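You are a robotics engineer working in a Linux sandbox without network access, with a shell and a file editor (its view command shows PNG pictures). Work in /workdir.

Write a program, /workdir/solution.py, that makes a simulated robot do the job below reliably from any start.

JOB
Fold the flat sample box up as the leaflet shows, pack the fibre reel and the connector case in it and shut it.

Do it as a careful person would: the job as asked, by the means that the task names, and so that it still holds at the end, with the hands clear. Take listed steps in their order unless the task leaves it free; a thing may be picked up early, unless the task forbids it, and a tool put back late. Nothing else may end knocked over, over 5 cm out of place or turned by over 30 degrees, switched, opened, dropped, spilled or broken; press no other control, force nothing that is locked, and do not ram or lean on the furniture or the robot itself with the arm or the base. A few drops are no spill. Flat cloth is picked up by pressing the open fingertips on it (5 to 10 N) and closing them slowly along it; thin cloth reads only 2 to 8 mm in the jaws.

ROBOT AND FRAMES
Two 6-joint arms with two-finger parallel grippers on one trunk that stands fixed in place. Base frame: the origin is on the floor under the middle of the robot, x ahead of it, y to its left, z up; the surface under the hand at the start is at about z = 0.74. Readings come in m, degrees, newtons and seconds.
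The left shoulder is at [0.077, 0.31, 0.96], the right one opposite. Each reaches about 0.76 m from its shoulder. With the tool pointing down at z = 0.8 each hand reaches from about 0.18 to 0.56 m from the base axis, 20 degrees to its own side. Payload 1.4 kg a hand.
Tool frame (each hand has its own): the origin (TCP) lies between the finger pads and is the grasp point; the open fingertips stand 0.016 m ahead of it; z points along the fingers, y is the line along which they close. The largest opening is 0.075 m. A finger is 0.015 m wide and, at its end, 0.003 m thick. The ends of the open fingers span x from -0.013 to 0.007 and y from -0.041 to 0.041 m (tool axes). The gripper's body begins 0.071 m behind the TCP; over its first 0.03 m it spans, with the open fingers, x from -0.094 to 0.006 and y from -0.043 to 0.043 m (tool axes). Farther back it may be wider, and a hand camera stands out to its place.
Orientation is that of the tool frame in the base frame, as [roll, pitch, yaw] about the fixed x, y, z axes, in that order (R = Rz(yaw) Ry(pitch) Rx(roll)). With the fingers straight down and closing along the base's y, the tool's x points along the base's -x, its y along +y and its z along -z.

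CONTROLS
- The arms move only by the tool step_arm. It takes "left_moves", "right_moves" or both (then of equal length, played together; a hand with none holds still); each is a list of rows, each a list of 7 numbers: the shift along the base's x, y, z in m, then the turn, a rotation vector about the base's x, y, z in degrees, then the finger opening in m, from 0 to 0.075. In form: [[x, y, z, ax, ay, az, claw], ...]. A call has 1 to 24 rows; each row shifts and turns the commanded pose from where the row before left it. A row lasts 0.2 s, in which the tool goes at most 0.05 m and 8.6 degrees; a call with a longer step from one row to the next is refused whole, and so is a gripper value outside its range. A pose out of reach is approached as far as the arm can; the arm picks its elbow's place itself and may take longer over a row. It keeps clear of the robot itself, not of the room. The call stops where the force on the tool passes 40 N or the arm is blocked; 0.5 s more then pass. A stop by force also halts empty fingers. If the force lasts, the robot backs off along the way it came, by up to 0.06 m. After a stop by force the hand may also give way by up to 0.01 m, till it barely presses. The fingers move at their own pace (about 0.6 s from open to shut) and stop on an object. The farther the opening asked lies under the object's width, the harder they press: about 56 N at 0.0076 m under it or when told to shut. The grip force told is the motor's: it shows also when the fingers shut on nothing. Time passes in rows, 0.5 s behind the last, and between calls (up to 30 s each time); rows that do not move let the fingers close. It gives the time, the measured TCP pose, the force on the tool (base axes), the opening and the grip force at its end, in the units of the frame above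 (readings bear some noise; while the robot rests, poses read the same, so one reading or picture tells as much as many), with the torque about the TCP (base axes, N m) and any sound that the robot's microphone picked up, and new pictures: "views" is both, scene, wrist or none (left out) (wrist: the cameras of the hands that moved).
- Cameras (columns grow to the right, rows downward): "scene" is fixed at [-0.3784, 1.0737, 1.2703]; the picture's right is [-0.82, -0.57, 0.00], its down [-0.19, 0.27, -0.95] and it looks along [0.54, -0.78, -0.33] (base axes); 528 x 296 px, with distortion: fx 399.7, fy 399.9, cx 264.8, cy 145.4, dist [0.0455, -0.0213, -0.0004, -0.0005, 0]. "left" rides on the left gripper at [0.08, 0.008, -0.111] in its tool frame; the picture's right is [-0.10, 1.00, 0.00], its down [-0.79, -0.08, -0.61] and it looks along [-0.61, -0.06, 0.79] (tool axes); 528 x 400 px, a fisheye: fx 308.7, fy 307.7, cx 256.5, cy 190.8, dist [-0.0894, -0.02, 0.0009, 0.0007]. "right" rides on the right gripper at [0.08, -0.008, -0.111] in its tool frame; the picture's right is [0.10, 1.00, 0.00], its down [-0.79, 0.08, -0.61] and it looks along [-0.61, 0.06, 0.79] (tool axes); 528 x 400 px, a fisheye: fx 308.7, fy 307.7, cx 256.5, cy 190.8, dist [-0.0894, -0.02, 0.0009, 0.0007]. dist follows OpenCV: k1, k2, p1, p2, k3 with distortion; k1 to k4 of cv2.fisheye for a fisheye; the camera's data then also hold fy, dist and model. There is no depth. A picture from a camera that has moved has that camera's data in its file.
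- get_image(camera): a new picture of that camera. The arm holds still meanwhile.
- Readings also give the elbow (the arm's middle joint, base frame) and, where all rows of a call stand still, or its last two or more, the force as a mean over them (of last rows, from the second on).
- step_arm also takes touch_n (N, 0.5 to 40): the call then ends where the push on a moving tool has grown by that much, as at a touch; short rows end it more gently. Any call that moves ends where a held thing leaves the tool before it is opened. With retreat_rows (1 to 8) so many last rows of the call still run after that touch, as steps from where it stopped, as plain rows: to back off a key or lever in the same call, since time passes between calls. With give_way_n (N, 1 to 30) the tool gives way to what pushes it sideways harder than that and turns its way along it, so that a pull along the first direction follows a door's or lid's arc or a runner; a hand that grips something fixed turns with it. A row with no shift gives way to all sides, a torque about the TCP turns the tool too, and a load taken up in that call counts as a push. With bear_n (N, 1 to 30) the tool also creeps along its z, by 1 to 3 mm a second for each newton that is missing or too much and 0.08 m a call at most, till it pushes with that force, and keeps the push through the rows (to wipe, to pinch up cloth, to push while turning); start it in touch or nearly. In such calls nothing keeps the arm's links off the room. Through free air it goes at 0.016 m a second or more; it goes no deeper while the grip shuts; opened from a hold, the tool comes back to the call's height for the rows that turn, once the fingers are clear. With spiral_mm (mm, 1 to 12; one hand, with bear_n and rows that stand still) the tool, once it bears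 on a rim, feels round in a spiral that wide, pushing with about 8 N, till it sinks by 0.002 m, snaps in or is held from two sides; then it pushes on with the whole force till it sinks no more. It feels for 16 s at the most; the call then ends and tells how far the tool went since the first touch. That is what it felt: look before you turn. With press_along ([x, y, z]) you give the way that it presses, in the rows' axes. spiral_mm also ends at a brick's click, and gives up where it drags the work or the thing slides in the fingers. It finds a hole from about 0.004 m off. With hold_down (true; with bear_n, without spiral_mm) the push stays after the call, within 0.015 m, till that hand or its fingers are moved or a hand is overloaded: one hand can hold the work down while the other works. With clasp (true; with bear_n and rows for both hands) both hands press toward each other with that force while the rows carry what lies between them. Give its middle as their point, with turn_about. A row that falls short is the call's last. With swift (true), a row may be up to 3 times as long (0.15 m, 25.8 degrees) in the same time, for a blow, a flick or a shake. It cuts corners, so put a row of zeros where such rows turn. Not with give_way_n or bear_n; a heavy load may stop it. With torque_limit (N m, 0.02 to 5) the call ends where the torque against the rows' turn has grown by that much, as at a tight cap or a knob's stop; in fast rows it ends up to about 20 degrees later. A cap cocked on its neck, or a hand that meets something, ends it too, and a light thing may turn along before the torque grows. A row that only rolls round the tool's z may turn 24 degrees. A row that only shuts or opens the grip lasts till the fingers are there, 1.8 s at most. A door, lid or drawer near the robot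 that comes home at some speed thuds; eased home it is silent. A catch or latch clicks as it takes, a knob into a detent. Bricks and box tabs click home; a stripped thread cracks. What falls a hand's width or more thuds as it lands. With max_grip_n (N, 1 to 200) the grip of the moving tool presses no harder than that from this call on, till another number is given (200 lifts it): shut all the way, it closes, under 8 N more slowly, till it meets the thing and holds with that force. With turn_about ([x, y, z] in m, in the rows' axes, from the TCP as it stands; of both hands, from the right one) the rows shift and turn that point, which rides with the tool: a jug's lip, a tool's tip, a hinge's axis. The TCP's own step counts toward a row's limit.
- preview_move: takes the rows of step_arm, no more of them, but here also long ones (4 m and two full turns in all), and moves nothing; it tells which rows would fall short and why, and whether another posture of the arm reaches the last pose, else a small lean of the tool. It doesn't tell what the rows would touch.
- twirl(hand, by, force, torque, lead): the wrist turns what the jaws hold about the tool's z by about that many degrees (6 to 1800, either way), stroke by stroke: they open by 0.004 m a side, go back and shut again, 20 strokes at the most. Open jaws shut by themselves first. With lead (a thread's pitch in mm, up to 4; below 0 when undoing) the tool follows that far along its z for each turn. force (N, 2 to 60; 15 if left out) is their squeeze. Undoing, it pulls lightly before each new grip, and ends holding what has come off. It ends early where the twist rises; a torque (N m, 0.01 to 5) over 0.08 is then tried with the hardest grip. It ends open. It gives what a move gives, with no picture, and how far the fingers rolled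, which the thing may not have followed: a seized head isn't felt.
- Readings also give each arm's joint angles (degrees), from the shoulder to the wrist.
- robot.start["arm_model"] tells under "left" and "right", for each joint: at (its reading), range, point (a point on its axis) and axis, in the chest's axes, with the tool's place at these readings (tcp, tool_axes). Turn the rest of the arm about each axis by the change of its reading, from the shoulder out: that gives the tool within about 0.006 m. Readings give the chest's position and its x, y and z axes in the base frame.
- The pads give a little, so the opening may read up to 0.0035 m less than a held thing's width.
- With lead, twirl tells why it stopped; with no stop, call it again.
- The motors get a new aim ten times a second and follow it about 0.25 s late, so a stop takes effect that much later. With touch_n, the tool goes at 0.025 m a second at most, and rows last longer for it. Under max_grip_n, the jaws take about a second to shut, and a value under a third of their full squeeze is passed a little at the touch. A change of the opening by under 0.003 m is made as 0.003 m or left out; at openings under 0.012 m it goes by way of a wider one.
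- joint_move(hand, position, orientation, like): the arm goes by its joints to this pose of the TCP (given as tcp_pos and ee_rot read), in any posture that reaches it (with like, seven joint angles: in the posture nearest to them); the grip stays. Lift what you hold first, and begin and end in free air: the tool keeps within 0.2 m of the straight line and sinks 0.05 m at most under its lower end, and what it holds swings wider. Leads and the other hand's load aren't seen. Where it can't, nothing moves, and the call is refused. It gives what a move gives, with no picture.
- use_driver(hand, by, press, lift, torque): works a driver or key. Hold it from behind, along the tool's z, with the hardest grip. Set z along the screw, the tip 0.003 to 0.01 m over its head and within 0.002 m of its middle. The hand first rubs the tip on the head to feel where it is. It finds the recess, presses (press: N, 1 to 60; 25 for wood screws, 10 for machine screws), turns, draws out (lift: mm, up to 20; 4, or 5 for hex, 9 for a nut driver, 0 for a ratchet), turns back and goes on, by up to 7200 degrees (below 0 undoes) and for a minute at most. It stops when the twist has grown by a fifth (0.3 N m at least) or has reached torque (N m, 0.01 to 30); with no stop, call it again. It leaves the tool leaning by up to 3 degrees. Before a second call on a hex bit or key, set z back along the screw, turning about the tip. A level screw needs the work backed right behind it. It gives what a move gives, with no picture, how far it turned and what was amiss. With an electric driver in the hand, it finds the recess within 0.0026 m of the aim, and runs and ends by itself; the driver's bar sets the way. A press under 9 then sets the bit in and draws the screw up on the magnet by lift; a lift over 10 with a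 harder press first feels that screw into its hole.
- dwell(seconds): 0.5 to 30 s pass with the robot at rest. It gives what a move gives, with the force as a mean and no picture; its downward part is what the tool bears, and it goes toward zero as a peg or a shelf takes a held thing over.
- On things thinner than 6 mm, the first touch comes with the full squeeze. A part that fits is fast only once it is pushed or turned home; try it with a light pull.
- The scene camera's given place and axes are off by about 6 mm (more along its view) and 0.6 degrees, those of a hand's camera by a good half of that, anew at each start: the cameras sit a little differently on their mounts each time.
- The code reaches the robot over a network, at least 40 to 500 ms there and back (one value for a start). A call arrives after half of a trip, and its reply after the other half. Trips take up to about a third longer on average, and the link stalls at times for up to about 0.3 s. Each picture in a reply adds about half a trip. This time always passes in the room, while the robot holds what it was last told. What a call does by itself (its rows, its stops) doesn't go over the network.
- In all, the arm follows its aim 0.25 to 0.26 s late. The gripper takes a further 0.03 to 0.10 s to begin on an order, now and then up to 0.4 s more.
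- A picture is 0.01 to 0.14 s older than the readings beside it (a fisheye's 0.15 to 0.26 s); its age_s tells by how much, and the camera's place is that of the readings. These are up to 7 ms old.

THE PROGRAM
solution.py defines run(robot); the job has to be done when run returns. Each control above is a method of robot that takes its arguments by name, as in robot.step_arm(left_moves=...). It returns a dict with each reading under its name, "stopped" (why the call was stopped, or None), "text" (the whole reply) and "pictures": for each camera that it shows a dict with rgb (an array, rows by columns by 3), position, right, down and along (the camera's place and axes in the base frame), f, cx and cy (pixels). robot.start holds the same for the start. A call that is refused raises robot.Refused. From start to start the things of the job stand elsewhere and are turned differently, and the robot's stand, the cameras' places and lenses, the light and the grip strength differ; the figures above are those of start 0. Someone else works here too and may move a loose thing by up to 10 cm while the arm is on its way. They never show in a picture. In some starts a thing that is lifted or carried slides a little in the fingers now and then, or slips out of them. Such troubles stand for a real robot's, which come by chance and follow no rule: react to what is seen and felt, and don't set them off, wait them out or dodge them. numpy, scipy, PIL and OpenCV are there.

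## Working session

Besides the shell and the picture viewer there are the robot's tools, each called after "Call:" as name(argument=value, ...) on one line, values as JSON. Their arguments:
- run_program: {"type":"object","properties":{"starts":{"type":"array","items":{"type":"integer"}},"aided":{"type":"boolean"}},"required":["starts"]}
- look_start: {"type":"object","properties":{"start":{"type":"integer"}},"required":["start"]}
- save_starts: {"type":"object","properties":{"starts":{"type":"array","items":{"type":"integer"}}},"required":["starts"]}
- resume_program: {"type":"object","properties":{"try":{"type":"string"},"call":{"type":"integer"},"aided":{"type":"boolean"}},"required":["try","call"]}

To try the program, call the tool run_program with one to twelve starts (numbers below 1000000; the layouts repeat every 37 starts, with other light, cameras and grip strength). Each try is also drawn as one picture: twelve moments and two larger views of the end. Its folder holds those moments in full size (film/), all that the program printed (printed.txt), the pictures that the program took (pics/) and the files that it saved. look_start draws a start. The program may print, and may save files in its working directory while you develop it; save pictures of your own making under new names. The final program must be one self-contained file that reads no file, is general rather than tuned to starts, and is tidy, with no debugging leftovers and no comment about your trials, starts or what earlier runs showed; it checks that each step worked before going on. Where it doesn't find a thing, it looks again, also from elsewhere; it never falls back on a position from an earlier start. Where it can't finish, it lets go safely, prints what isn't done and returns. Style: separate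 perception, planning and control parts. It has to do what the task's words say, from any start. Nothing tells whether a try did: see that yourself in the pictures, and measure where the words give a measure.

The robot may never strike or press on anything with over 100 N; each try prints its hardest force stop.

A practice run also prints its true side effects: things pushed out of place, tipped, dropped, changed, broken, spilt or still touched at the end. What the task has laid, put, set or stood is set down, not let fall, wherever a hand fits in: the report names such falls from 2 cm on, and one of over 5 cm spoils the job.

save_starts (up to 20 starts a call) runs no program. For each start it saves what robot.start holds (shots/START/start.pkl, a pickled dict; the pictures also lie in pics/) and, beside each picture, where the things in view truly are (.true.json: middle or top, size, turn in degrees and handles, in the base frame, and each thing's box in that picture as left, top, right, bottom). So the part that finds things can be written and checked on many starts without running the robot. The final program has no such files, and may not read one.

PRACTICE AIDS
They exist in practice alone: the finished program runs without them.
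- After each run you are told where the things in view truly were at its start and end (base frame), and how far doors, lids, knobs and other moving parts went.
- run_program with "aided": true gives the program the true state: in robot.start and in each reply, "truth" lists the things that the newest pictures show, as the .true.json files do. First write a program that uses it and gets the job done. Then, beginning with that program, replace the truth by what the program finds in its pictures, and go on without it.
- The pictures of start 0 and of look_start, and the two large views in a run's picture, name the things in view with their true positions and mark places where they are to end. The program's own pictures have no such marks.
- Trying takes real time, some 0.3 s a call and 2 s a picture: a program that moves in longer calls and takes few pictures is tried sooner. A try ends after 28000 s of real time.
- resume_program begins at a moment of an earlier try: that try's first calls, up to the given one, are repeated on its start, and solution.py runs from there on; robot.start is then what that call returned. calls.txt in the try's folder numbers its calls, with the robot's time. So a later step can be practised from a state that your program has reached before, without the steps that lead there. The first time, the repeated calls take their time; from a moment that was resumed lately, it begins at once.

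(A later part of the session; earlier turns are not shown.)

Call:
run_program(starts=[37,44,47,49,56,57,58,62,66,68,72,73], aided=true)

```text
start 37: the program ran to its end; ended at 2317 s after 980 calls; force stops 3, the hardest at 47 N; side effects: none; picture: runs/093_start37/film.png
truly, at the start (base frame, m): flat sample box middle [0.424, 0.156, 0.741], turned 4.0 degrees; fibre reel middle [0.319, -0.264, 0.753], turned 81.0 degrees; flat sample box inside top [0.424, 0.157, 0.743], turned 4.0 degrees; connector case middle [0.451, -0.255, 0.752], turned -10.0 degrees; flat sample box left front ear middle [0.324, 0.048, 0.741], turned to -0.0 degrees (shut 90.0, open 0.0); flat sample box left side middle [0.316, 0.148, 0.741], turned to 0.0 degrees (shut 90.0, open 0.0); flat sample box front wall middle [0.431, 0.058, 0.741], turned to -0.0 degrees (shut 90.0, open 0.0); flat sample box wall top middle [0.433, 0.033, 0.741], turned to -0.0 degrees (shut 90.0, open 0.0); flat sample box inner wall middle [0.435, 0.008, 0.741], turned to 0.0 degrees (shut 90.0, open 0.0); flat sample box left back ear middle [0.309, 0.245, 0.741], turned to 0.0 degrees (shut 90.0, open 0.0); flat sample box back wall middle [0.417, 0.254, 0.741], turned to -0.0 degrees (shut 90.0, open 0.0); flat sample box right front ear middle [0.539, 0.064, 0.741], turned to -0.0 degrees (shut 90.0, open 0.0); flat sample box right side middle [0.532, 0.164, 0.741], turned to 0.0 degrees (shut 90.0, open 0.0); flat sample box left lid wing middle [0.312, 0.342, 0.741], turned to 0.0 degrees (shut 90.0, open 0.0); flat sample box right back ear middle [0.524, 0.261, 0.741], turned to 0.0 degrees (shut 90.0, open 0.0); leaflet middle [0.651, -0.016, 0.873], turned -94.0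 degrees
truly, at the end (base frame, m): flat sample box middle [0.416, -0.061, 0.741], turned 23.0 degrees; flat sample box inside top [0.415, -0.059, 0.743], turned 23.0 degrees; flat sample box wall top middle [0.445, -0.128, 0.785], turned to 81.3 degrees (shut 90.0, open 0.0); flat sample box front wall middle [0.446, -0.131, 0.763], turned to 89.4 degrees (shut 90.0, open 0.0); flat sample box inner wall middle [0.444, -0.125, 0.764], turned to 97.7 degrees (shut 90.0, open 0.0); flat sample box left side middle [0.337, -0.095, 0.763], turned to 91.8 degrees (shut 90.0, open 0.0); flat sample box lid flap middle [0.442, -0.121, 0.766], turned to 86.1 degrees (shut 90.0, open 0.0); flat sample box left lid wing middle [0.339, -0.089, 0.767], turned to 91.5 degrees (shut 90.0, open 0.0); flat sample box lid middle [0.413, -0.054, 0.784], turned to 93.4 degrees (shut 90.0, open 0.0); flat sample box back wall middle [0.385, 0.01, 0.763], turned to 87.3 degrees (shut 90.0, open 0.0); flat sample box right lid wing middle [0.488, -0.025, 0.767], turned to 96.8 degrees (shut 90.0, open 0.0); flat sample box right side middle [0.495, -0.027, 0.763], turned to 91.8 degrees (shut 90.0, open 0.0)
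truly, parts that move: flat sample box left front ear turns from 90 (shut) to 0 (open) degrees: -0 at the start, -26.5 to 159.2 on the way, 89.6 at the end; flat sample box left side turns from 90 (shut) to 0 (open) degrees: 0 at the start, 0 to 145.7 on the way, 91.8 at the end; flat sample box front wall turns from 90 (shut) to 0 (open) degrees: -0 at the start, -0.1 to 91.2 on the way, 89.4 at the end; flat sample box wall top turns from 90 (shut) to 0 (open) degrees: -0 at the start, -0.2 to 97.1 on the way, 81.3 at the end; flat sample box inner wall turns from 90 (shut) to 0 (open) degrees: 0 at the start, 0 to 108.6 on the way, 97.7 at the end; flat sample box left back ear turns from 90 (shut) to 0 (open) degrees: 0 at the start, -38.4 to 172 on the way, 91.5 at the end; flat sample box back wall turns from 90 (shut) to 0 (open) degrees: -0 at the start, -2.8 to 90.7 on the way, 87.3 at the end; flat sample box right front ear turns from 90 (shut) to 0 (open) degrees: -0 at the start, -57 to 168.8 on the way, 89.6 at the end
15:972 bad 7 real 2325 cpu 211

[980] end fr=89 rim=81 in=98 bk=87 lid=93 flap=86 sL=92 feL=90 beL=92 wL=92 sR=92 feR=90 beR=92 wR=97 [ 0.416 -0.061] 23.4 tilt 0

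start 44: the program ran to its end; ended at 1982 s after 765 calls; force stops 1, the hardest at 40 N; side effects: none; picture: runs/093_start44/film.png
truly, at the start (base frame, m): flat sample box middle [0.384, 0.244, 0.741], turned 12.0 degrees; fibre reel middle [0.393, -0.212, 0.753], turned 149.0 degrees; flat sample box inside top [0.383, 0.245, 0.743], turned 12.0 degrees; connector case middle [0.425, -0.035, 0.752], turned -72.0 degrees; flat sample box left side middle [0.278, 0.22, 0.741], turned to 0.0 degrees (shut 90.0, open 0.0); flat sample box left back ear middle [0.257, 0.316, 0.741], turned to 0.0 degrees (shut 90.0, open 0.0); flat sample box back wall middle [0.362, 0.34, 0.741], turned to -0.0 degrees (shut 90.0, open 0.0); flat sample box left front ear middle [0.3, 0.122, 0.741], turned to -0.0 degrees (shut 90.0, open 0.0); flat sample box front wall middle [0.405, 0.148, 0.741], turned to -0.0 degrees (shut 90.0, open 0.0); flat sample box left lid wing middle [0.246, 0.412, 0.741], turned to 0.0 degrees (shut 90.0, open 0.0); flat sample box lid middle [0.342, 0.43, 0.741], turned to 0.0 degrees (shut 90.0, open 0.0); flat sample box wall top middle [0.41, 0.123, 0.741], turned to -0.0 degrees (shut 90.0, open 0.0); flat sample box right side middle [0.489, 0.267, 0.741], turned to 0.0 degrees (shut 90.0, open 0.0); flat sample box right back ear middle [0.468, 0.362, 0.741], turned to 0.0 degrees (shut 90.0, open 0.0); flat sample box inner wall middle [0.415, 0.099, 0.741], turned to 0.0 degrees (shut 90.0, open 0.0); flat sample box right front ear middle [0.511, 0.169, 0.741], turned to -0.0 degrees (shut 90.0, open 0.0)
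truly, at the end (base frame, m): flat sample box middle [0.428, -0.045, 0.741], turned 21.0 degrees; flat sample box wall top middle [0.454, -0.113, 0.785], turned to 79.2 degrees (shut 90.0, open 0.0); flat sample box front wall middle [0.455, -0.116, 0.763], turned to 89.4 degrees (shut 90.0, open 0.0); flat sample box lid flap middle [0.451, -0.106, 0.772], turned to 88.0 degrees (shut 90.0, open 0.0); flat sample box inner wall middle [0.452, -0.11, 0.765], turned to 99.6 degrees (shut 90.0, open 0.0); flat sample box left side middle [0.347, -0.075, 0.763], turned to 91.7 degrees (shut 90.0, open 0.0); flat sample box left lid wing middle [0.353, -0.068, 0.771], turned to 102.6 degrees (shut 90.0, open 0.0); leaflet middle [0.671, 0.231, 0.873], turned -95.0 degrees; flat sample box lid middle [0.425, -0.038, 0.787], turned to 91.2 degrees (shut 90.0, open 0.0); flat sample box back wall middle [0.4, 0.028, 0.763], turned to 87.0 degrees (shut 90.0, open 0.0); flat sample box left back ear middle [0.344, 0.002, 0.762], turned to 90.3 degrees (shut 90.0, open 0.0)
truly, parts that move: flat sample box left side turns from 90 (shut) to 0 (open) degrees: 0 at the start, 0 to 156.9 on the way, 91.7 at the end; flat sample box left back ear turns from 90 (shut) to 0 (open) degrees: 0 at the start, -64.2 to 163.4 on the way, 90.3 at the end; flat sample box back wall turns from 90 (shut) to 0 (open) degrees: -0 at the start, -2.6 to 90.7 on the way, 87 at the end; flat sample box left front ear turns from 90 (shut) to 0 (open) degrees: -0 at the start, -64.3 to 161.9 on the way, 89.6 at the end; flat sample box front wall turns from 90 (shut) to 0 (open) degrees: -0 at the start, -1.6 to 91.2 on the way, 89.4 at the end; flat sample box left lid wing turns from 90 (shut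) to 0 (open) degrees: 0 at the start, 0 to 172 on the way, 102.6 at the end; flat sample box lid turns from 90 (shut) to 0 (open) degrees: 0 at the start, 0 to 92 on the way, 91.2 at the end; flat sample box wall top turns from 90 (shut) to 0 (open) degrees: -0 at the start, -1.5 to 98.2 on the way, 79.2 at the end
15:757 bad 3 real 2038 cpu 179

[765] end fr=89 rim=79 in=100 bk=87 lid=91 flap=88 sL=92 feL=90 beL=90 wL=103 sR=92 feR=90 beR=91 wR=97 [ 0.428 -0.045] 20.5 tilt 0

start 47: the program ran to its end; ended at 1865 s after 766 calls; force stops 0; side effects: none; picture: runs/093_start47/film.png
truly, at the start (base frame, m): flat sample box middle [0.508, 0.273, 0.741], turned 142.0 degrees; fibre reel middle [0.474, -0.055, 0.753], turned -37.0 degrees; flat sample box inside top [0.507, 0.272, 0.743], turned 142.0 degrees; connector case middle [0.487, -0.185, 0.752], turned 50.0 degrees; flat sample box right back ear middle [0.363, 0.262, 0.741], turned to 0.0 degrees (shut 90.0, open 0.0); flat sample box right lid wing middle [0.312, 0.179, 0.741], turned to 0.0 degrees (shut 90.0, open 0.0); flat sample box right side middle [0.422, 0.339, 0.741], turned to 0.0 degrees (shut 90.0, open 0.0); flat sample box back wall middle [0.448, 0.195, 0.741], turned to -0.0 degrees (shut 90.0, open 0.0); flat sample box lid middle [0.391, 0.122, 0.741], turned to -0.0 degrees (shut 90.0, open 0.0); flat sample box right front ear middle [0.484, 0.418, 0.741], turned to -0.0 degrees (shut 90.0, open 0.0); flat sample box lid flap middle [0.337, 0.051, 0.741], turned to 0.0 degrees (shut 90.0, open 0.0); flat sample box left back ear middle [0.534, 0.13, 0.741], turned to 0.0 degrees (shut 90.0, open 0.0); flat sample box front wall middle [0.568, 0.351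, 0.741], turned to -0.0 degrees (shut 90.0, open 0.0); flat sample box left lid wing middle [0.467, 0.059, 0.741], turned to 0.0 degrees (shut 90.0, open 0.0); flat sample box wall top middle [0.583, 0.37, 0.741], turned to -0.0 degrees (shut 90.0, open 0.0); flat sample box left side middle [0.594, 0.207, 0.741], turned to 0.0 degrees (shut 90.0, open 0.0)
truly, at the end (base frame, m): flat sample box middle [0.426, -0.01, 0.741], turned -180.0 degrees; fibre reel middle [0.426, 0.014, 0.756], turned -11.0 degrees; flat sample box inside top [0.426, -0.011, 0.743], turned -180.0 degrees; connector case middle [0.424, -0.042, 0.755], turned 178.0 degrees; flat sample box right back ear middle [0.365, -0.083, 0.762], turned to 90.4 degrees (shut 90.0, open 0.0); flat sample box back wall middle [0.427, -0.087, 0.763], turned to 87.7 degrees (shut 90.0, open 0.0); flat sample box wall top middle [0.426, 0.064, 0.785], turned to 78.6 degrees (shut 90.0, open 0.0); flat sample box left back ear middle [0.489, -0.081, 0.763], turned to 94.3 degrees (shut 90.0, open 0.0); flat sample box front wall middle [0.426, 0.067, 0.763], turned to 89.5 degrees (shut 90.0, open 0.0); flat sample box inner wall middle [0.426, 0.06, 0.765], turned to 100.2 degrees (shut 90.0, open 0.0); flat sample box lid flap middle [0.426, 0.056, 0.765], turned to 86.5 degrees (shut 90.0, open 0.0); flat sample box right lid wing middle [0.347, -0.014, 0.767], turned to 97.1 degrees (shut 90.0, open 0.0); flat sample box lid middle [0.426, -0.016, 0.783], turned to 93.2 degrees (shut 90.0, open 0.0); flat sample box right side middle [0.34, -0.01, 0.763], turned to 91.4 degrees (shut 90.0, open 0.0); flat sample box left lid wing middle [0.507, -0.013, 0.767], turned to 96.2 degrees (shut 90.0, open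 0.0); flat sample box left side middle [0.513, -0.009, 0.763], turned to 90.4 degrees (shut 90.0, open 0.0)
truly, parts that move: flat sample box right back ear turns from 90 (shut) to 0 (open) degrees: 0 at the start, -38.7 to 163.9 on the way, 90.4 at the end; flat sample box right lid wing turns from 90 (shut) to 0 (open) degrees: 0 at the start, 0 to 172 on the way, 97.1 at the end; flat sample box right side turns from 90 (shut) to 0 (open) degrees: 0 at the start, 0 to 149.8 on the way, 91.4 at the end; flat sample box back wall turns from 90 (shut) to 0 (open) degrees: -0 at the start, -3.1 to 90.8 on the way, 87.7 at the end; flat sample box lid turns from 90 (shut) to 0 (open) degrees: -0 at the start, -0 to 93.2 on the way, 93.2 at the end; flat sample box right front ear turns from 90 (shut) to 0 (open) degrees: -0 at the start, -38.7 to 165.2 on the way, 89.6 at the end; flat sample box lid flap turns from 90 (shut) to 0 (open) degrees: 0 at the start, 0 to 126.1 on the way, 86.5 at the end; flat sample box left back ear turns from 90 (shut) to 0 (open) degrees: 0 at the start, -24.7 to 172 on the way, 94.3 at the end
15:758 bad 1 real 1974 cpu 165

[766] end fr=90 rim=79 in=100 bk=88 lid=93 flap=86 sL=90 feL=90 beL=94 wL=96 sR=91 feR=90 beR=90 wR=97 [ 0.426 -0.01 ] -179.5 tilt 0

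start 49: the program ran to its end; ended at 1735 s after 664 calls; force stops 3, the hardest at 40 N; side effects: none; picture: runs/093_start49/film.png
truly, at the start (base frame, m): flat sample box middle [0.417, 0.023, 0.741], turned 152.0 degrees; fibre reel middle [0.492, -0.401, 0.753], turned -51.0 degrees; flat sample box inside top [0.416, 0.021, 0.743], turned 152.0 degrees; connector case middle [0.499, -0.299, 0.752], turned -142.0 degrees; flat sample box right front ear middle [0.368, 0.162, 0.741], turned to -0.0 degrees (shut 90.0, open 0.0); flat sample box lid flap middle [0.287, -0.225, 0.741], turned to 0.0 degrees (shut 90.0, open 0.0); flat sample box inner wall middle [0.486, 0.154, 0.741], turned to 0.0 degrees (shut 90.0, open 0.0); flat sample box wall top middle [0.474, 0.132, 0.741], turned to -0.0 degrees (shut 90.0, open 0.0); flat sample box right side middle [0.321, 0.073, 0.741], turned to 0.0 degrees (shut 90.0, open 0.0); flat sample box front wall middle [0.463, 0.11, 0.741], turned to -0.0 degrees (shut 90.0, open 0.0); flat sample box left lid wing middle [0.414, -0.195, 0.741], turned to 0.0 degrees (shut 90.0, open 0.0); flat sample box lid middle [0.328, -0.146, 0.741], turned to -0.0 degrees (shut 90.0, open 0.0)
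truly, at the end (base frame, m): flat sample box middle [0.374, 0.051, 0.741], turned 180.0 degrees; flat sample box inside top [0.374, 0.049, 0.743], turned 180.0 degrees; connector case middle [0.408, 0.05, 0.755], turned -91.0 degrees; flat sample box wall top middle [0.375, 0.124, 0.785], turned to 80.5 degrees (shut 90.0, open 0.0); flat sample box front wall middle [0.375, 0.127, 0.763], turned to 89.4 degrees (shut 90.0, open 0.0); flat sample box inner wall middle [0.375, 0.12, 0.764], turned to 98.4 degrees (shut 90.0, open 0.0); flat sample box lid flap middle [0.375, 0.116, 0.764], turned to 86.2 degrees (shut 90.0, open 0.0); flat sample box right side middle [0.289, 0.051, 0.763], turned to 91.6 degrees (shut 90.0, open 0.0); flat sample box right lid wing middle [0.295, 0.047, 0.767], turned to 99.0 degrees (shut 90.0, open 0.0); flat sample box lid middle [0.374, 0.044, 0.783], turned to 93.5 degrees (shut 90.0, open 0.0); flat sample box right back ear middle [0.313, -0.02, 0.762], turned to 96.1 degrees (shut 90.0, open 0.0); flat sample box back wall middle [0.374, -0.027, 0.763], turned to 87.8 degrees (shut 90.0, open 0.0); flat sample box left lid wing middle [0.453, 0.046, 0.767], turned to 101.1 degrees (shut 90.0, open 0.0); flat sample box left side middle [0.461, 0.05, 0.763], turned to 89.8 degrees (shut 90.0, open 0.0); flat sample box left back ear middle [0.437, -0.021, 0.763], turned to 94.6 degrees (shut 90.0, open 0.0)
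truly, parts that move: flat sample box right front ear turns from 90 (shut) to 0 (open) degrees: -0 at the start, -66.9 to 157.4 on the way, 89.6 at the end; flat sample box lid flap turns from 90 (shut) to 0 (open) degrees: 0 at the start, 0 to 126.5 on the way, 86.2 at the end; flat sample box inner wall turns from 90 (shut) to 0 (open) degrees: 0 at the start, 0 to 108.8 on the way, 98.4 at the end; flat sample box wall top turns from 90 (shut) to 0 (open) degrees: -0 at the start, -0.1 to 97.4 on the way, 80.5 at the end; flat sample box right side turns from 90 (shut) to 0 (open) degrees: 0 at the start, 0 to 158 on the way, 91.6 at the end; flat sample box front wall turns from 90 (shut) to 0 (open) degrees: -0 at the start, -0.1 to 91 on the way, 89.4 at the end; flat sample box left lid wing turns from 90 (shut) to 0 (open) degrees: 0 at the start, 0 to 172 on the way, 101.1 at the end; flat sample box lid turns from 90 (shut) to 0 (open) degrees: -0 at the start, -0 to 93.5 on the way, 93.5 at the end
15:656 bad 3 real 1744 cpu 117

[664] end fr=89 rim=80 in=98 bk=88 lid=94 flap=86 sL=90 feL=90 beL=95 wL=101 sR=92 feR=90 beR=96 wR=99 [0.374 0.051] 179.9 tilt 0

start 56: the program ran to its end; ended at 1707 s after 708 calls; force stops 0; side effects: none; picture: runs/093_start56/film.png
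truly, at the start (base frame, m): flat sample box middle [0.485, 0.022, 0.741], turned -39.0 degrees; fibre reel middle [0.38, -0.155, 0.753], turned -161.0 degrees; flat sample box inside top [0.486, 0.023, 0.743], turned -39.0 degrees; connector case middle [0.478, -0.21, 0.752], turned -171.0 degrees; flat sample box inner wall middle [0.391, -0.092, 0.741], turned to 0.0 degrees (shut 90.0, open 0.0); flat sample box wall top middle [0.407, -0.073, 0.741], turned to -0.0 degrees (shut 90.0, open 0.0); flat sample box front wall middle [0.422, -0.054, 0.741], turned to -0.0 degrees (shut 90.0, open 0.0); flat sample box right front ear middle [0.505, -0.124, 0.741], turned to -0.0 degrees (shut 90.0, open 0.0); flat sample box left front ear middle [0.338, 0.013, 0.741], turned to -0.0 degrees (shut 90.0, open 0.0); flat sample box right side middle [0.568, -0.047, 0.741], turned to 0.0 degrees (shut 90.0, open 0.0); flat sample box left side middle [0.401, 0.091, 0.741], turned to 0.0 degrees (shut 90.0, open 0.0); flat sample box left lid wing middle [0.532, 0.234, 0.741], turned to 0.0 degrees (shut 90.0, open 0.0); flat sample box left back ear middle [0.463, 0.166, 0.741], turned to 0.0 degrees (shut 90.0, open 0.0); flat sample box back wall middle [0.547, 0.098, 0.741], turned to -0.0 degrees (shut 90.0, open 0.0); flat sample box right back ear middle [0.63, 0.029, 0.741], turned to 0.0 degrees (shut 90.0, open 0.0)
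truly, at the end (base frame, m): flat sample box wall top middle [0.463, -0.117, 0.785], turned to 78.1 degrees (shut 90.0, open 0.0); flat sample box left side middle [0.356, -0.079, 0.763], turned to 91.2 degrees (shut 90.0, open 0.0); flat sample box front wall middle [0.464, -0.12, 0.763], turned to 89.5 degrees (shut 90.0, open 0.0); flat sample box inner wall middle [0.461, -0.114, 0.765], turned to 100.8 degrees (shut 90.0, open 0.0); flat sample box left lid wing middle [0.36, -0.073, 0.768], turned to 96.6 degrees (shut 90.0, open 0.0); flat sample box lid flap middle [0.46, -0.11, 0.766], turned to 86.2 degrees (shut 90.0, open 0.0); flat sample box lid middle [0.434, -0.042, 0.784], turned to 93.3 degrees (shut 90.0, open 0.0); flat sample box back wall middle [0.409, 0.024, 0.763], turned to 87.2 degrees (shut 90.0, open 0.0)
truly, parts that move: flat sample box inner wall turns from 90 (shut) to 0 (open) degrees: 0 at the start, 0 to 108.4 on the way, 100.8 at the end; flat sample box wall top turns from 90 (shut) to 0 (open) degrees: -0 at the start, -0.1 to 93.4 on the way, 78.1 at the end; flat sample box front wall turns from 90 (shut) to 0 (open) degrees: -0 at the start, -0 to 91.2 on the way, 89.5 at the end; flat sample box right front ear turns from 90 (shut) to 0 (open) degrees: -0 at the start, -31.9 to 167 on the way, 89.5 at the end; flat sample box left front ear turns from 90 (shut) to 0 (open) degrees: -0 at the start, -39.1 to 156.2 on the way, 89.6 at the end; flat sample box right side turns from 90 (shut) to 0 (open) degrees: 0 at the start, 0 to 147.9 on the way, 89.4 at the end; flat sample box left side turns from 90 (shut) to 0 (open) degrees: 0 at the start, 0 to 149.9 on the way, 91.2 at the end; flat sample box left lid wing turns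 from 90 (shut) to 0 (open) degrees: 0 at the start, 0 to 172 on the way, 96.6 at the end
15:700 bad 2 real 1731 cpu 115

[708] end fr=90 rim=78 in=101 bk=87 lid=93 flap=86 sL=91 feL=90 beL=90 wL=97 sR=89 feR=90 beR=90 wR=98 [ 0.437 -0.049] 21.1 tilt 0

start 57: the program ran to its end; ended at 1311 s after 527 calls; force stops 0; side effects: sample box is still touched; sample box inner is still touched; picture: runs/093_start57/film.png
truly, at the start (base frame, m): flat sample box middle [0.448, 0.176, 0.741], turned 132.0 degrees; fibre reel middle [0.455, -0.154, 0.753], turned 177.0 degrees; flat sample box inside top [0.447, 0.175, 0.743], turned 132.0 degrees; connector case middle [0.574, -0.247, 0.752], turned -130.0 degrees; flat sample box right back ear middle [0.304, 0.191, 0.741], turned to 0.0 degrees (shut 90.0, open 0.0); flat sample box right side middle [0.376, 0.256, 0.741], turned to 0.0 degrees (shut 90.0, open 0.0); flat sample box back wall middle [0.375, 0.11, 0.741], turned to -0.0 degrees (shut 90.0, open 0.0); flat sample box right lid wing middle [0.238, 0.119, 0.741], turned to 0.0 degrees (shut 90.0, open 0.0); flat sample box lid middle [0.306, 0.048, 0.741], turned to -0.0 degrees (shut 90.0, open 0.0); flat sample box right front ear middle [0.45, 0.324, 0.741], turned to -0.0 degrees (shut 90.0, open 0.0); flat sample box front wall middle [0.521, 0.242, 0.741], turned to -0.0 degrees (shut 90.0, open 0.0); flat sample box left back ear middle [0.448, 0.031, 0.741], turned to 0.0 degrees (shut 90.0, open 0.0); flat sample box wall top middle [0.54, 0.259, 0.741], turned to -0.0 degrees (shut 90.0, open 0.0); flat sample box left side middle [0.521, 0.096, 0.741], turned to 0.0 degrees (shut 90.0, open 0.0); flat sample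 box inner wall middle [0.558, 0.275, 0.741], turned to 0.0 degrees (shut 90.0, open 0.0); flat sample box left lid wing middle [0.37, -0.027, 0.741], turned to 0.0 degrees (shut 90.0, open 0.0)
truly, at the end (base frame, m): flat sample box middle [0.443, 0.022, 0.741], turned 180.0 degrees; fibre reel middle [0.326, -0.434, 0.753], turned 177.0 degrees; flat sample box inside top [0.443, 0.021, 0.743], turned 180.0 degrees; connector case middle [0.431, -0.433, 0.752], turned 180.0 degrees; flat sample box inner wall middle [0.444, 0.119, 0.79], turned to 65.0 degrees (shut 90.0, open 0.0); flat sample box back wall middle [0.443, -0.076, 0.741], turned to 0.0 degrees (shut 90.0, open 0.0); flat sample box wall top middle [0.444, 0.133, 0.773], turned to 30.9 degrees (shut 90.0, open 0.0); flat sample box front wall middle [0.444, 0.116, 0.755], turned to 40.1 degrees (shut 90.0, open 0.0); flat sample box right back ear middle [0.378, -0.048, 0.765], turned to 95.2 degrees (shut 90.0, open 0.0); flat sample box left back ear middle [0.507, -0.047, 0.765], turned to 99.1 degrees (shut 90.0, open 0.0); flat sample box right front ear middle [0.382, 0.099, 0.765], turned to 83.0 degrees (shut 90.0, open 0.0); flat sample box left front ear middle [0.506, 0.1, 0.765], turned to 80.2 degrees (shut 90.0, open 0.0); flat sample box right side middle [0.355, 0.023, 0.763], turned to 84.7 degrees (shut 90.0, open 0.0); flat sample box left side middle [0.532, 0.022, 0.763], turned to 85.0 degrees (shut 90.0, open 0.0); flat sample box lid middle [0.442, -0.164, 0.767], turned to 20.6 degrees (shut 90.0, open 0.0); flat sample box right lid wing middle [0.344, -0.166, 0.768], turned to 0.0 degrees (shut 90.0, open 0.0)
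truly, parts that move: flat sample box right back ear turns from 90 (shut) to 0 (open) degrees: 0 at the start, -28.1 to 171.2 on the way, 95.2 at the end; flat sample box right side turns from 90 (shut) to 0 (open) degrees: 0 at the start, 0 to 147 on the way, 84.7 at the end; flat sample box back wall turns from 90 (shut) to 0 (open) degrees: -0 at the start, -2.5 to 8.2 on the way, 0 at the end; flat sample box right lid wing turns from 90 (shut) to 0 (open) degrees: 0 at the start, 0 to 0 on the way, 0 at the end; flat sample box lid turns from 90 (shut) to 0 (open) degrees: -0 at the start, -0 to 61.9 on the way, 20.6 at the end; flat sample box right front ear turns from 90 (shut) to 0 (open) degrees: -0 at the start, -28.1 to 161.6 on the way, 83 at the end; flat sample box front wall turns from 90 (shut) to 0 (open) degrees: -0 at the start, -0 to 92.2 on the way, 40.1 at the end; flat sample box left back ear turns from 90 (shut) to 0 (open) degrees: 0 at the start, -28 to 171.1 on the way, 99.1 at the end
8:353 4, in linspace
    raise ValueError(
        f"Number of samples, {num}, must be non-negative."
    )
ValueError: Number of samples, -16, must be non-negative.
 bad 0 real 1333 cpu 64

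[527] end fr=40 rim=31 in=65 lid=21 flap=1 sL=85 feL=80 beL=99 sR=85 feR=83 beR=95 [0.443 0.022] 179.5 tilt 0

start 58: the program ran to its end; ended at 2044 s after 829 calls; force stops 1, the hardest at 40 N; side effects: none; picture: runs/093_start58/film.png
truly, at the start (base frame, m): flat sample box middle [0.508, 0.228, 0.741], turned 23.0 degrees; fibre reel middle [0.623, 0.01, 0.753], turned 109.0 degrees; flat sample box inside top [0.507, 0.229, 0.743], turned 23.0 degrees; connector case middle [0.522, -0.222, 0.752], turned -76.0 degrees; flat sample box lid flap middle [0.4, 0.486, 0.741], turned to 0.0 degrees (shut 90.0, open 0.0); flat sample box left lid wing middle [0.343, 0.369, 0.741], turned to 0.0 degrees (shut 90.0, open 0.0); flat sample box lid middle [0.434, 0.404, 0.741], turned to 0.0 degrees (shut 90.0, open 0.0); flat sample box left back ear middle [0.371, 0.276, 0.741], turned to 0.0 degrees (shut 90.0, open 0.0); flat sample box right lid wing middle [0.524, 0.445, 0.741], turned to 0.0 degrees (shut 90.0, open 0.0); flat sample box back wall middle [0.47, 0.319, 0.741], turned to -0.0 degrees (shut 90.0, open 0.0); flat sample box left side middle [0.408, 0.186, 0.741], turned to 0.0 degrees (shut 90.0, open 0.0); flat sample box right back ear middle [0.57, 0.36, 0.741], turned to 0.0 degrees (shut 90.0, open 0.0)
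truly, at the end (base frame, m): flat sample box middle [0.438, -0.042, 0.741], turned 22.0 degrees; flat sample box wall top middle [0.465, -0.11, 0.785], turned to 76.6 degrees (shut 90.0, open 0.0); flat sample box left side middle [0.358, -0.075, 0.763], turned to 91.5 degrees (shut 90.0, open 0.0); flat sample box front wall middle [0.467, -0.113, 0.763], turned to 89.5 degrees (shut 90.0, open 0.0); flat sample box inner wall middle [0.464, -0.106, 0.765], turned to 102.2 degrees (shut 90.0, open 0.0); flat sample box left lid wing middle [0.362, -0.069, 0.766], turned to 95.2 degrees (shut 90.0, open 0.0); flat sample box back wall middle [0.408, 0.03, 0.763], turned to 88.1 degrees (shut 90.0, open 0.0); flat sample box lid middle [0.435, -0.036, 0.783], turned to 93.4 degrees (shut 90.0, open 0.0)
truly, parts that move: flat sample box lid flap turns from 90 (shut) to 0 (open) degrees: 0 at the start, 0 to 130 on the way, 86.4 at the end; flat sample box left lid wing turns from 90 (shut) to 0 (open) degrees: 0 at the start, 0 to 164.2 on the way, 95.2 at the end; flat sample box lid turns from 90 (shut) to 0 (open) degrees: 0 at the start, 0 to 93.4 on the way, 93.4 at the end; flat sample box left back ear turns from 90 (shut) to 0 (open) degrees: 0 at the start, -28.1 to 172 on the way, 98 at the end; flat sample box right lid wing turns from 90 (shut) to 0 (open) degrees: 0 at the start, 0 to 172 on the way, 98.2 at the end; flat sample box back wall turns from 90 (shut) to 0 (open) degrees: -0 at the start, -3.2 to 91 on the way, 88.1 at the end; flat sample box left side turns from 90 (shut) to 0 (open) degrees: 0 at the start, 0 to 147 on the way, 91.5 at the end; flat sample box right back ear turns from 90 (shut) to 0 (open) degrees: 0 at the start,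 -24.2 to 168.3 on the way, 93.2 at the end
15:821 bad 6 real 2064 cpu 130

[829] end fr=90 rim=77 in=102 bk=88 lid=93 flap=86 sL=92 feL=90 beL=98 wL=95 sR=90 feR=90 beR=93 wR=98 [ 0.438 -0.042] 22.3 tilt 0

start 62: the program ran to its end; ended at 3680 s after 1460 calls; force stops 0; side effects: none; picture: runs/093_start62/film.png
truly, at the start (base frame, m): flat sample box middle [0.41, 0.151, 0.741], turned -173.0 degrees; fibre reel middle [0.456, -0.237, 0.753], turned 82.0 degrees; flat sample box inside top [0.411, 0.15, 0.743], turned -173.0 degrees; connector case middle [0.696, -0.118, 0.752], turned 100.0 degrees; flat sample box right front ear middle [0.291, 0.238, 0.741], turned to -0.0 degrees (shut 90.0, open 0.0); flat sample box front wall middle [0.399, 0.249, 0.741], turned to -0.0 degrees (shut 90.0, open 0.0); flat sample box right side middle [0.303, 0.138, 0.741], turned to 0.0 degrees (shut 90.0, open 0.0); flat sample box wall top middle [0.395, 0.273, 0.741], turned to -0.0 degrees (shut 90.0, open 0.0); flat sample box inner wall middle [0.393, 0.298, 0.741], turned to 0.0 degrees (shut 90.0, open 0.0); flat sample box right back ear middle [0.315, 0.041, 0.741], turned to 0.0 degrees (shut 90.0, open 0.0); flat sample box back wall middle [0.422, 0.054, 0.741], turned to -0.0 degrees (shut 90.0, open 0.0); flat sample box left front ear middle [0.505, 0.264, 0.741], turned to -0.0 degrees (shut 90.0, open 0.0); flat sample box left side middle [0.518, 0.164, 0.741], turned to 0.0 degrees (shut 90.0, open 0.0); flat sample box left back ear middle [0.529, 0.067, 0.741], turned to 0.0 degrees (shut 90.0, open 0.0); flat sample box lid middle [0.434, -0.039, 0.741], turned to 0.0 degrees (shut 90.0, open 0.0); flat sample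 box right lid wing middle [0.337, -0.053, 0.741], turned to 0.0 degrees (shut 90.0, open 0.0)
truly, at the end (base frame, m): flat sample box middle [0.39, 0.141, 0.741], turned -177.0 degrees; fibre reel middle [0.401, 0.092, 0.756], turned 18.0 degrees; flat sample box inside top [0.39, 0.139, 0.743], turned -177.0 degrees; connector case middle [0.392, 0.141, 0.755], turned 9.0 degrees; flat sample box inner wall middle [0.385, 0.253, 0.775], turned to 73.8 degrees (shut 90.0, open 0.0); flat sample box lid flap middle [0.396, 0.003, 0.917], turned to 67.6 degrees (shut 90.0, open 0.0); flat sample box left front ear middle [0.449, 0.227, 0.765], turned to 67.5 degrees (shut 90.0, open 0.0); flat sample box right front ear middle [0.325, 0.212, 0.766], turned to 87.8 degrees (shut 90.0, open 0.0); flat sample box front wall middle [0.385, 0.238, 0.747], turned to 14.2 degrees (shut 90.0, open 0.0); flat sample box wall top middle [0.384, 0.262, 0.755], turned to 32.7 degrees (shut 90.0, open 0.0); flat sample box left side middle [0.478, 0.145, 0.763], turned to 85.7 degrees (shut 90.0, open 0.0); flat sample box right side middle [0.301, 0.137, 0.763], turned to 84.0 degrees (shut 90.0, open 0.0); flat sample box left back ear middle [0.457, 0.074, 0.765], turned to 97.7 degrees (shut 90.0, open 0.0); flat sample box right back ear middle [0.329, 0.066, 0.765], turned to 93.1 degrees (shut 90.0, open 0.0); flat sample box back wall middle [0.394, 0.048, 0.755], turned to 40.0 degrees (shut 90.0, open 0.0); flat sample box lid middle [0.396, 0.011, 0.838], turned to 33.0 degrees (shut 90.0, open 0.0)
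truly, parts that move: flat sample box right front ear turns from 90 (shut) to 0 (open) degrees: -0 at the start, -29.3 to 156.7 on the way, 87.8 at the end; flat sample box front wall turns from 90 (shut) to 0 (open) degrees: -0 at the start, -0.2 to 91.7 on the way, 14.2 at the end; flat sample box right side turns from 90 (shut) to 0 (open) degrees: 0 at the start, 0 to 147.2 on the way, 84 at the end; flat sample box wall top turns from 90 (shut) to 0 (open) degrees: -0 at the start, -0 to 61.2 on the way, 32.7 at the end; flat sample box inner wall turns from 90 (shut) to 0 (open) degrees: 0 at the start, 0 to 126 on the way, 73.8 at the end; flat sample box right back ear turns from 90 (shut) to 0 (open) degrees: 0 at the start, -29.3 to 169.6 on the way, 93.1 at the end; flat sample box back wall turns from 90 (shut) to 0 (open) degrees: -0 at the start, -2.5 to 89.6 on the way, 40 at the end; flat sample box left front ear turns from 90 (shut) to 0 (open) degrees: -0 at the start, -33.7 to 153.1 on the way, 67.5 at the end
14:900 tures=job.lookout.pictures*(i==0);ck(job,str(i));brief=[f'{i}:{spy.n}']
                                               ~~~~~~~~~~~^^^^^
AssertionError: GAVE UP
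 bad 8 real 3845 cpu 460

[1460] end fr=14 rim=33 in=74 bk=40 lid=33 flap=68 sL=86 feL=68 beL=98 wL=98 sR=84 feR=88 beR=93 wR=92 [0.39  0.141] -177.2 tilt 0

start 66: the program ran to its end; ended at 897 s after 388 calls; force stops 1, the hardest at 45 N; side effects: sample box on the floor; picture: runs/093_start66/film.png
truly, at the start (base frame, m): flat sample box middle [0.492, 0.23, 0.741], turned -167.0 degrees; fibre reel middle [0.617, -0.111, 0.753], turned 107.0 degrees; flat sample box inside top [0.493, 0.228, 0.743], turned -167.0 degrees; connector case middle [0.399, -0.234, 0.752], turned -100.0 degrees; flat sample box right side middle [0.387, 0.205, 0.741], turned to 0.0 degrees (shut 90.0, open 0.0); flat sample box right back ear middle [0.41, 0.11, 0.741], turned to 0.0 degrees (shut 90.0, open 0.0); flat sample box right front ear middle [0.364, 0.303, 0.741], turned to -0.0 degrees (shut 90.0, open 0.0); flat sample box right lid wing middle [0.441, 0.018, 0.741], turned to 0.0 degrees (shut 90.0, open 0.0); flat sample box back wall middle [0.515, 0.134, 0.741], turned to -0.0 degrees (shut 90.0, open 0.0); flat sample box front wall middle [0.47, 0.325, 0.741], turned to -0.0 degrees (shut 90.0, open 0.0); flat sample box wall top middle [0.464, 0.35, 0.741], turned to -0.0 degrees (shut 90.0, open 0.0); flat sample box inner wall middle [0.459, 0.373, 0.741], turned to 0.0 degrees (shut 90.0, open 0.0); flat sample box lid middle [0.536, 0.043, 0.741], turned to 0.0 degrees (shut 90.0, open 0.0); flat sample box lid flap middle [0.556, -0.043, 0.741], turned to 0.0 degrees (shut 90.0, open 0.0); flat sample box left side middle [0.598, 0.254, 0.741], turned to 0.0 degrees (shut 90.0, open 0.0); flat sample box left back ear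 middle [0.62, 0.159, 0.741], turned to 0.0 degrees (shut 90.0, open 0.0)
truly, at the end (base frame, m): flat sample box middle [0.341, 0.085, 0.022], turned 174.0 degrees; fibre reel middle [0.377, -0.431, 0.753], turned 108.0 degrees; connector case middle [0.488, -0.429, 0.752], turned -90.0 degrees
truly, parts that move: flat sample box right side turns from 90 (shut) to 0 (open) degrees: 0 at the start, 0 to 145.9 on the way, 84.5 at the end; flat sample box right back ear turns from 90 (shut) to 0 (open) degrees: 0 at the start, -26.4 to 0 on the way, -8 at the end; flat sample box right front ear turns from 90 (shut) to 0 (open) degrees: -0 at the start, -26.4 to -0 on the way, -11.4 at the end; flat sample box right lid wing turns from 90 (shut) to 0 (open) degrees: 0 at the start, 0 to 0.2 on the way, 0.2 at the end; flat sample box back wall turns from 90 (shut) to 0 (open) degrees: -0 at the start, -2.4 to 0.4 on the way, -0 at the end; flat sample box front wall turns from 90 (shut) to 0 (open) degrees: -0 at the start, -0 to 1.6 on the way, 0.2 at the end; flat sample box wall top turns from 90 (shut) to 0 (open) degrees: -0 at the start, -0 to -0 on the way, 0 at the end; flat sample box inner wall turns from 90 (shut) to 0 (open) degrees: 0 at the start, 0 to 0 on the way, 0 at the end
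3:181 tures=job.lookout.pictures*(i==0);ck(job,str(i));brief=[f'{i}:{spy.n}']
                                               ~~~~~~~~~~~^^^^^
AssertionError: GAVE UP
 bad 5 real 937 cpu 54

[388] end lid=22 flap=1 sL=43 feL=1 beL=1 sR=84 feR=-11 beR=-8 [0.341 0.085] 0.0 tilt 14

start 68: the program ran to its end; ended at 1373 s after 593 calls; force stops 2, the hardest at 40 N; side effects: sample box is still touched; sample box inner is still touched; picture: runs/093_start68/film.png
truly, at the start (base frame, m): flat sample box middle [0.422, 0.212, 0.741], turned 139.0 degrees; fibre reel middle [0.422, -0.097, 0.753], turned -85.0 degrees; flat sample box inside top [0.421, 0.21, 0.743], turned 139.0 degrees; connector case middle [0.536, -0.194, 0.752], turned -62.0 degrees; flat sample box back wall middle [0.357, 0.138, 0.741], turned to -0.0 degrees (shut 90.0, open 0.0); flat sample box right back ear middle [0.276, 0.209, 0.741], turned to 0.0 degrees (shut 90.0, open 0.0); flat sample box right lid wing middle [0.22, 0.13, 0.741], turned to 0.0 degrees (shut 90.0, open 0.0); flat sample box lid middle [0.296, 0.068, 0.741], turned to 0.0 degrees (shut 90.0, open 0.0); flat sample box right side middle [0.34, 0.283, 0.741], turned to 0.0 degrees (shut 90.0, open 0.0); flat sample box left back ear middle [0.439, 0.067, 0.741], turned to 0.0 degrees (shut 90.0, open 0.0); flat sample box lid flap middle [0.237, 0.001, 0.741], turned to 0.0 degrees (shut 90.0, open 0.0); flat sample box left lid wing middle [0.368, 0.001, 0.741], turned to 0.0 degrees (shut 90.0, open 0.0); flat sample box left side middle [0.503, 0.14, 0.741], turned to 0.0 degrees (shut 90.0, open 0.0); flat sample box front wall middle [0.486, 0.286, 0.741], turned to -0.0 degrees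 (shut 90.0, open 0.0); flat sample box right front ear middle [0.406, 0.358, 0.741], turned to -0.0 degrees (shut 90.0, open 0.0); flat sample box wall top middle [0.503, 0.304, 0.741], turned to -0.0 degrees (shut 90.0, open 0.0)
truly, at the end (base frame, m): flat sample box middle [0.396, 0.026, 0.741], turned -180.0 degrees; fibre reel middle [0.292, -0.436, 0.753], turned -85.0 degrees; flat sample box inside top [0.396, 0.024, 0.743], turned -180.0 degrees; connector case middle [0.4, -0.435, 0.752], turned -180.0 degrees; flat sample box back wall middle [0.397, -0.072, 0.741], turned to 0.0 degrees (shut 90.0, open 0.0); flat sample box inner wall middle [0.396, 0.133, 0.773], turned to 79.3 degrees (shut 90.0, open 0.0); flat sample box right back ear middle [0.332, -0.046, 0.765], turned to 92.3 degrees (shut 90.0, open 0.0); flat sample box left front ear middle [0.458, 0.103, 0.766], turned to 82.1 degrees (shut 90.0, open 0.0); flat sample box left back ear middle [0.461, -0.043, 0.765], turned to 98.2 degrees (shut 90.0, open 0.0); flat sample box front wall middle [0.396, 0.124, 0.747], turned to 14.8 degrees (shut 90.0, open 0.0); flat sample box wall top middle [0.396, 0.146, 0.755], turned to 41.1 degrees (shut 90.0, open 0.0); flat sample box right front ear middle [0.333, 0.108, 0.765], turned to 70.0 degrees (shut 90.0, open 0.0); flat sample box right side middle [0.308, 0.026, 0.763], turned to 84.5 degrees (shut 90.0, open 0.0); flat sample box left side middle [0.485, 0.027, 0.763], turned to 84.0 degrees (shut 90.0, open 0.0); flat sample box lid middle [0.397, -0.16, 0.767], turned to 21.0 degrees (shut 90.0, open 0.0); flat sample box right lid wing middle [0.299, -0.164, 0.768], turned to 0.0 degrees (shut 90.0, open 0.0)
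truly, parts that move: flat sample box back wall turns from 90 (shut) to 0 (open) degrees: -0 at the start, -2.4 to 6.1 on the way, 0 at the end; flat sample box right back ear turns from 90 (shut) to 0 (open) degrees: 0 at the start, -27.4 to 168.7 on the way, 92.3 at the end; flat sample box right lid wing turns from 90 (shut) to 0 (open) degrees: 0 at the start, 0 to 0 on the way, 0 at the end; flat sample box lid turns from 90 (shut) to 0 (open) degrees: 0 at the start, 0 to 63.4 on the way, 21 at the end; flat sample box right side turns from 90 (shut) to 0 (open) degrees: 0 at the start, 0 to 146.3 on the way, 84.5 at the end; flat sample box left back ear turns from 90 (shut) to 0 (open) degrees: 0 at the start, -27.7 to 169.5 on the way, 98.2 at the end; flat sample box lid flap turns from 90 (shut) to 0 (open) degrees: 0 at the start, 0 to 2.5 on the way, 1.2 at the end; flat sample box left lid wing turns from 90 (shut) to 0 (open) degrees: 0 at the start, 0 to 0.1 on the way, 0.1 at the end
8:355 4, in linspace
    raise ValueError(
        f"Number of samples, {num}, must be non-negative."
    )
ValueError: Number of samples, -17, must be non-negative.
 bad 3 real 1419 cpu 79

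[593] end fr=15 rim=41 in=79 lid=21 flap=1 sL=84 feL=82 beL=98 sR=84 feR=70 beR=92 [0.396 0.026] -179.5 tilt 0

start 72: the program ran to its end; ended at 1835 s after 754 calls; force stops 1, the hardest at 40 N; side effects: none; picture: runs/093_start72/film.png
truly, at the start (base frame, m): flat sample box middle [0.498, 0.102, 0.741], turned 39.0 degrees; fibre reel middle [0.425, -0.276, 0.753], turned 146.0 degrees; flat sample box inside top [0.497, 0.103, 0.743], turned 39.0 degrees; connector case middle [0.497, -0.159, 0.752], turned 32.0 degrees; flat sample box lid flap middle [0.323, 0.321, 0.741], turned to 0.0 degrees (shut 90.0, open 0.0); flat sample box left front ear middle [0.476, -0.044, 0.741], turned to -0.0 degrees (shut 90.0, open 0.0); flat sample box right lid wing middle [0.454, 0.315, 0.741], turned to 0.0 degrees (shut 90.0, open 0.0); flat sample box lid middle [0.379, 0.251, 0.741], turned to 0.0 degrees (shut 90.0, open 0.0); flat sample box left side middle [0.413, 0.034, 0.741], turned to 0.0 degrees (shut 90.0, open 0.0); flat sample box right back ear middle [0.521, 0.245, 0.741], turned to 0.0 degrees (shut 90.0, open 0.0); flat sample box left lid wing middle [0.3, 0.192, 0.741], turned to 0.0 degrees (shut 90.0, open 0.0); flat sample box inner wall middle [0.59, -0.014, 0.741], turned to 0.0 degrees (shut 90.0, open 0.0); flat sample box wall top middle [0.575, 0.006, 0.741], turned to -0.0 degrees (shut 90.0, open 0.0); flat sample box left back ear middle [0.353, 0.111, 0.741], turned to 0.0 degrees (shut 90.0, open 0.0); flat sample box front wall middle [0.559, 0.025, 0.741], turned to -0.0 degrees (shut 90.0, open 0.0); flat sample box back wall middle [0.437, 0.179, 0.741], turned to -0.0 degrees (shut 90.0,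 open 0.0)
truly, at the end (base frame, m): flat sample box middle [0.428, -0.17, 0.741], turned 5.0 degrees; fibre reel middle [0.321, -0.435, 0.753], turned 147.0 degrees; flat sample box inside top [0.428, -0.168, 0.743], turned 5.0 degrees; connector case middle [0.426, -0.435, 0.752], turned -1.0 degrees; flat sample box left lid wing middle [0.333, -0.01, 0.807], turned to 95.2 degrees (shut 90.0, open 0.0); flat sample box lid flap middle [0.408, 0.056, 0.853], turned to 68.0 degrees (shut 90.0, open 0.0); flat sample box lid middle [0.412, 0.005, 0.793], turned to 28.3 degrees (shut 90.0, open 0.0); flat sample box left back ear middle [0.359, -0.099, 0.762], turned to 81.2 degrees (shut 90.0, open 0.0); flat sample box right lid wing middle [0.491, 0.005, 0.807], turned to 101.9 degrees (shut 90.0, open 0.0); flat sample box back wall middle [0.419, -0.072, 0.745], turned to 9.6 degrees (shut 90.0, open 0.0); flat sample box left side middle [0.342, -0.177, 0.763], turned to 91.2 degrees (shut 90.0, open 0.0); flat sample box right back ear middle [0.484, -0.093, 0.763], turned to 93.9 degrees (shut 90.0, open 0.0); flat sample box wall top middle [0.434, -0.243, 0.785], turned to 78.5 degrees (shut 90.0, open 0.0); flat sample box front wall middle [0.435, -0.246, 0.763], turned to 89.5 degrees (shut 90.0, open 0.0); flat sample box inner wall middle [0.434, -0.239, 0.765], turned to 100.3 degrees (shut 90.0, open 0.0); flat sample box right side middle [0.515, -0.162, 0.763], turned to 88.6 degrees (shut 90.0, open 0.0)
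truly, parts that move: flat sample box lid flap turns from 90 (shut) to 0 (open) degrees: 0 at the start, 0 to 132.5 on the way, 68 at the end; flat sample box left front ear turns from 90 (shut) to 0 (open) degrees: -0 at the start, -32.8 to 157.7 on the way, 89.6 at the end; flat sample box right lid wing turns from 90 (shut) to 0 (open) degrees: 0 at the start, 0 to 172 on the way, 101.9 at the end; flat sample box lid turns from 90 (shut) to 0 (open) degrees: 0 at the start, 0 to 62 on the way, 28.3 at the end; flat sample box left side turns from 90 (shut) to 0 (open) degrees: 0 at the start, 0 to 148.2 on the way, 91.2 at the end; flat sample box right back ear turns from 90 (shut) to 0 (open) degrees: 0 at the start, -29.1 to 167.4 on the way, 93.9 at the end; flat sample box left lid wing turns from 90 (shut) to 0 (open) degrees: 0 at the start, 0 to 169.6 on the way, 95.2 at the end; flat sample box inner wall turns from 90 (shut) to 0 (open) degrees: 0 at the start, 0 to 109 on the way, 100.3 at the end
12:657 tures=job.lookout.pictures*(i==0);ck(job,str(i));brief=[f'{i}:{spy.n}']
                                               ~~~~~~~~~~~^^^^^
AssertionError: GAVE UP
 bad 8 real 1930 cpu 193

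[754] end fr=90 rim=78 in=100 bk=10 lid=28 flap=68 sL=91 feL=90 beL=81 wL=95 sR=89 feR=90 beR=94 wR=102 [ 0.428 -0.17 ] 5.1 tilt 0

start 73: the program ran to its end; ended at 1678 s after 670 calls; force stops 1, the hardest at 40 N; side effects: none; picture: runs/093_start73/film.png
truly, at the start (base frame, m): flat sample box middle [0.47, 0.289, 0.741], turned -22.0 degrees; fibre reel middle [0.543, 0.029, 0.753], turned 101.0 degrees; flat sample box inside top [0.47, 0.291, 0.743], turned -22.0 degrees; connector case middle [0.455, -0.094, 0.752], turned 165.0 degrees; flat sample box left front ear middle [0.332, 0.237, 0.741], turned to -0.0 degrees (shut 90.0, open 0.0); flat sample box left side middle [0.369, 0.33, 0.741], turned to 0.0 degrees (shut 90.0, open 0.0); flat sample box front wall middle [0.433, 0.198, 0.741], turned to -0.0 degrees (shut 90.0, open 0.0); flat sample box wall top middle [0.423, 0.175, 0.741], turned to -0.0 degrees (shut 90.0, open 0.0); flat sample box inner wall middle [0.414, 0.152, 0.741], turned to 0.0 degrees (shut 90.0, open 0.0); flat sample box left back ear middle [0.406, 0.42, 0.741], turned to 0.0 degrees (shut 90.0, open 0.0); flat sample box back wall middle [0.507, 0.38, 0.741], turned to -0.0 degrees (shut 90.0, open 0.0); flat sample box right front ear middle [0.532, 0.156, 0.741], turned to -0.0 degrees (shut 90.0, open 0.0); flat sample box right side middle [0.57, 0.249, 0.741], turned to 0.0 degrees (shut 90.0, open 0.0); flat sample box left lid wing middle [0.452, 0.506, 0.741], turned to 0.0 degrees (shut 90.0, open 0.0); flat sample box right back ear middle [0.606, 0.339, 0.741], turned to 0.0 degrees (shut 90.0, open 0.0); flat sample box lid middle [0.542, 0.466, 0.741], turned to 0.0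 degrees (shut 90.0, open 0.0)
truly, at the end (base frame, m): flat sample box inside top [0.414, -0.11, 0.743], turned -1.0 degrees; flat sample box wall top middle [0.414, -0.186, 0.785], turned to 80.8 degrees (shut 90.0, open 0.0); flat sample box front wall middle [0.414, -0.189, 0.763], turned to 89.4 degrees (shut 90.0, open 0.0); flat sample box inner wall middle [0.414, -0.182, 0.764], turned to 98.1 degrees (shut 90.0, open 0.0); flat sample box lid flap middle [0.414, -0.177, 0.767], turned to 86.7 degrees (shut 90.0, open 0.0); flat sample box left side middle [0.328, -0.111, 0.763], turned to 91.2 degrees (shut 90.0, open 0.0); flat sample box left lid wing middle [0.335, -0.107, 0.768], turned to 98.3 degrees (shut 90.0, open 0.0); flat sample box lid middle [0.414, -0.105, 0.784], turned to 92.8 degrees (shut 90.0, open 0.0); flat sample box right side middle [0.501, -0.113, 0.763], turned to 90.7 degrees (shut 90.0, open 0.0); flat sample box back wall middle [0.415, -0.034, 0.763], turned to 87.2 degrees (shut 90.0, open 0.0)
truly, parts that move: flat sample box left front ear turns from 90 (shut) to 0 (open) degrees: -0 at the start, -27.9 to 167.7 on the way, 89.6 at the end; flat sample box left side turns from 90 (shut) to 0 (open) degrees: 0 at the start, 0 to 146.6 on the way, 91.2 at the end; flat sample box front wall turns from 90 (shut) to 0 (open) degrees: -0 at the start, -0 to 92.2 on the way, 89.4 at the end; flat sample box wall top turns from 90 (shut) to 0 (open) degrees: -0 at the start, -0.1 to 97.1 on the way, 80.8 at the end; flat sample box inner wall turns from 90 (shut) to 0 (open) degrees: 0 at the start, 0 to 108.9 on the way, 98.1 at the end; flat sample box left back ear turns from 90 (shut) to 0 (open) degrees: 0 at the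 start, -27.9 to 167.3 on the way, 91.1 at the end; flat sample box back wall turns from 90 (shut) to 0 (open) degrees: -0 at the start, -4.2 to 90.7 on the way, 87.2 at the end; flat sample box right front ear turns from 90 (shut) to 0 (open) degrees: -0 at the start, -28.1 to 160.2 on the way, 89.5 at the end
15:662 bad 1 real 1759 cpu 156

[670] end fr=89 rim=81 in=98 bk=87 lid=93 flap=87 sL=91 feL=90 beL=91 wL=98 sR=91 feR=90 beR=91 wR=98 [ 0.414 -0.112] -0.6 tilt 0
```

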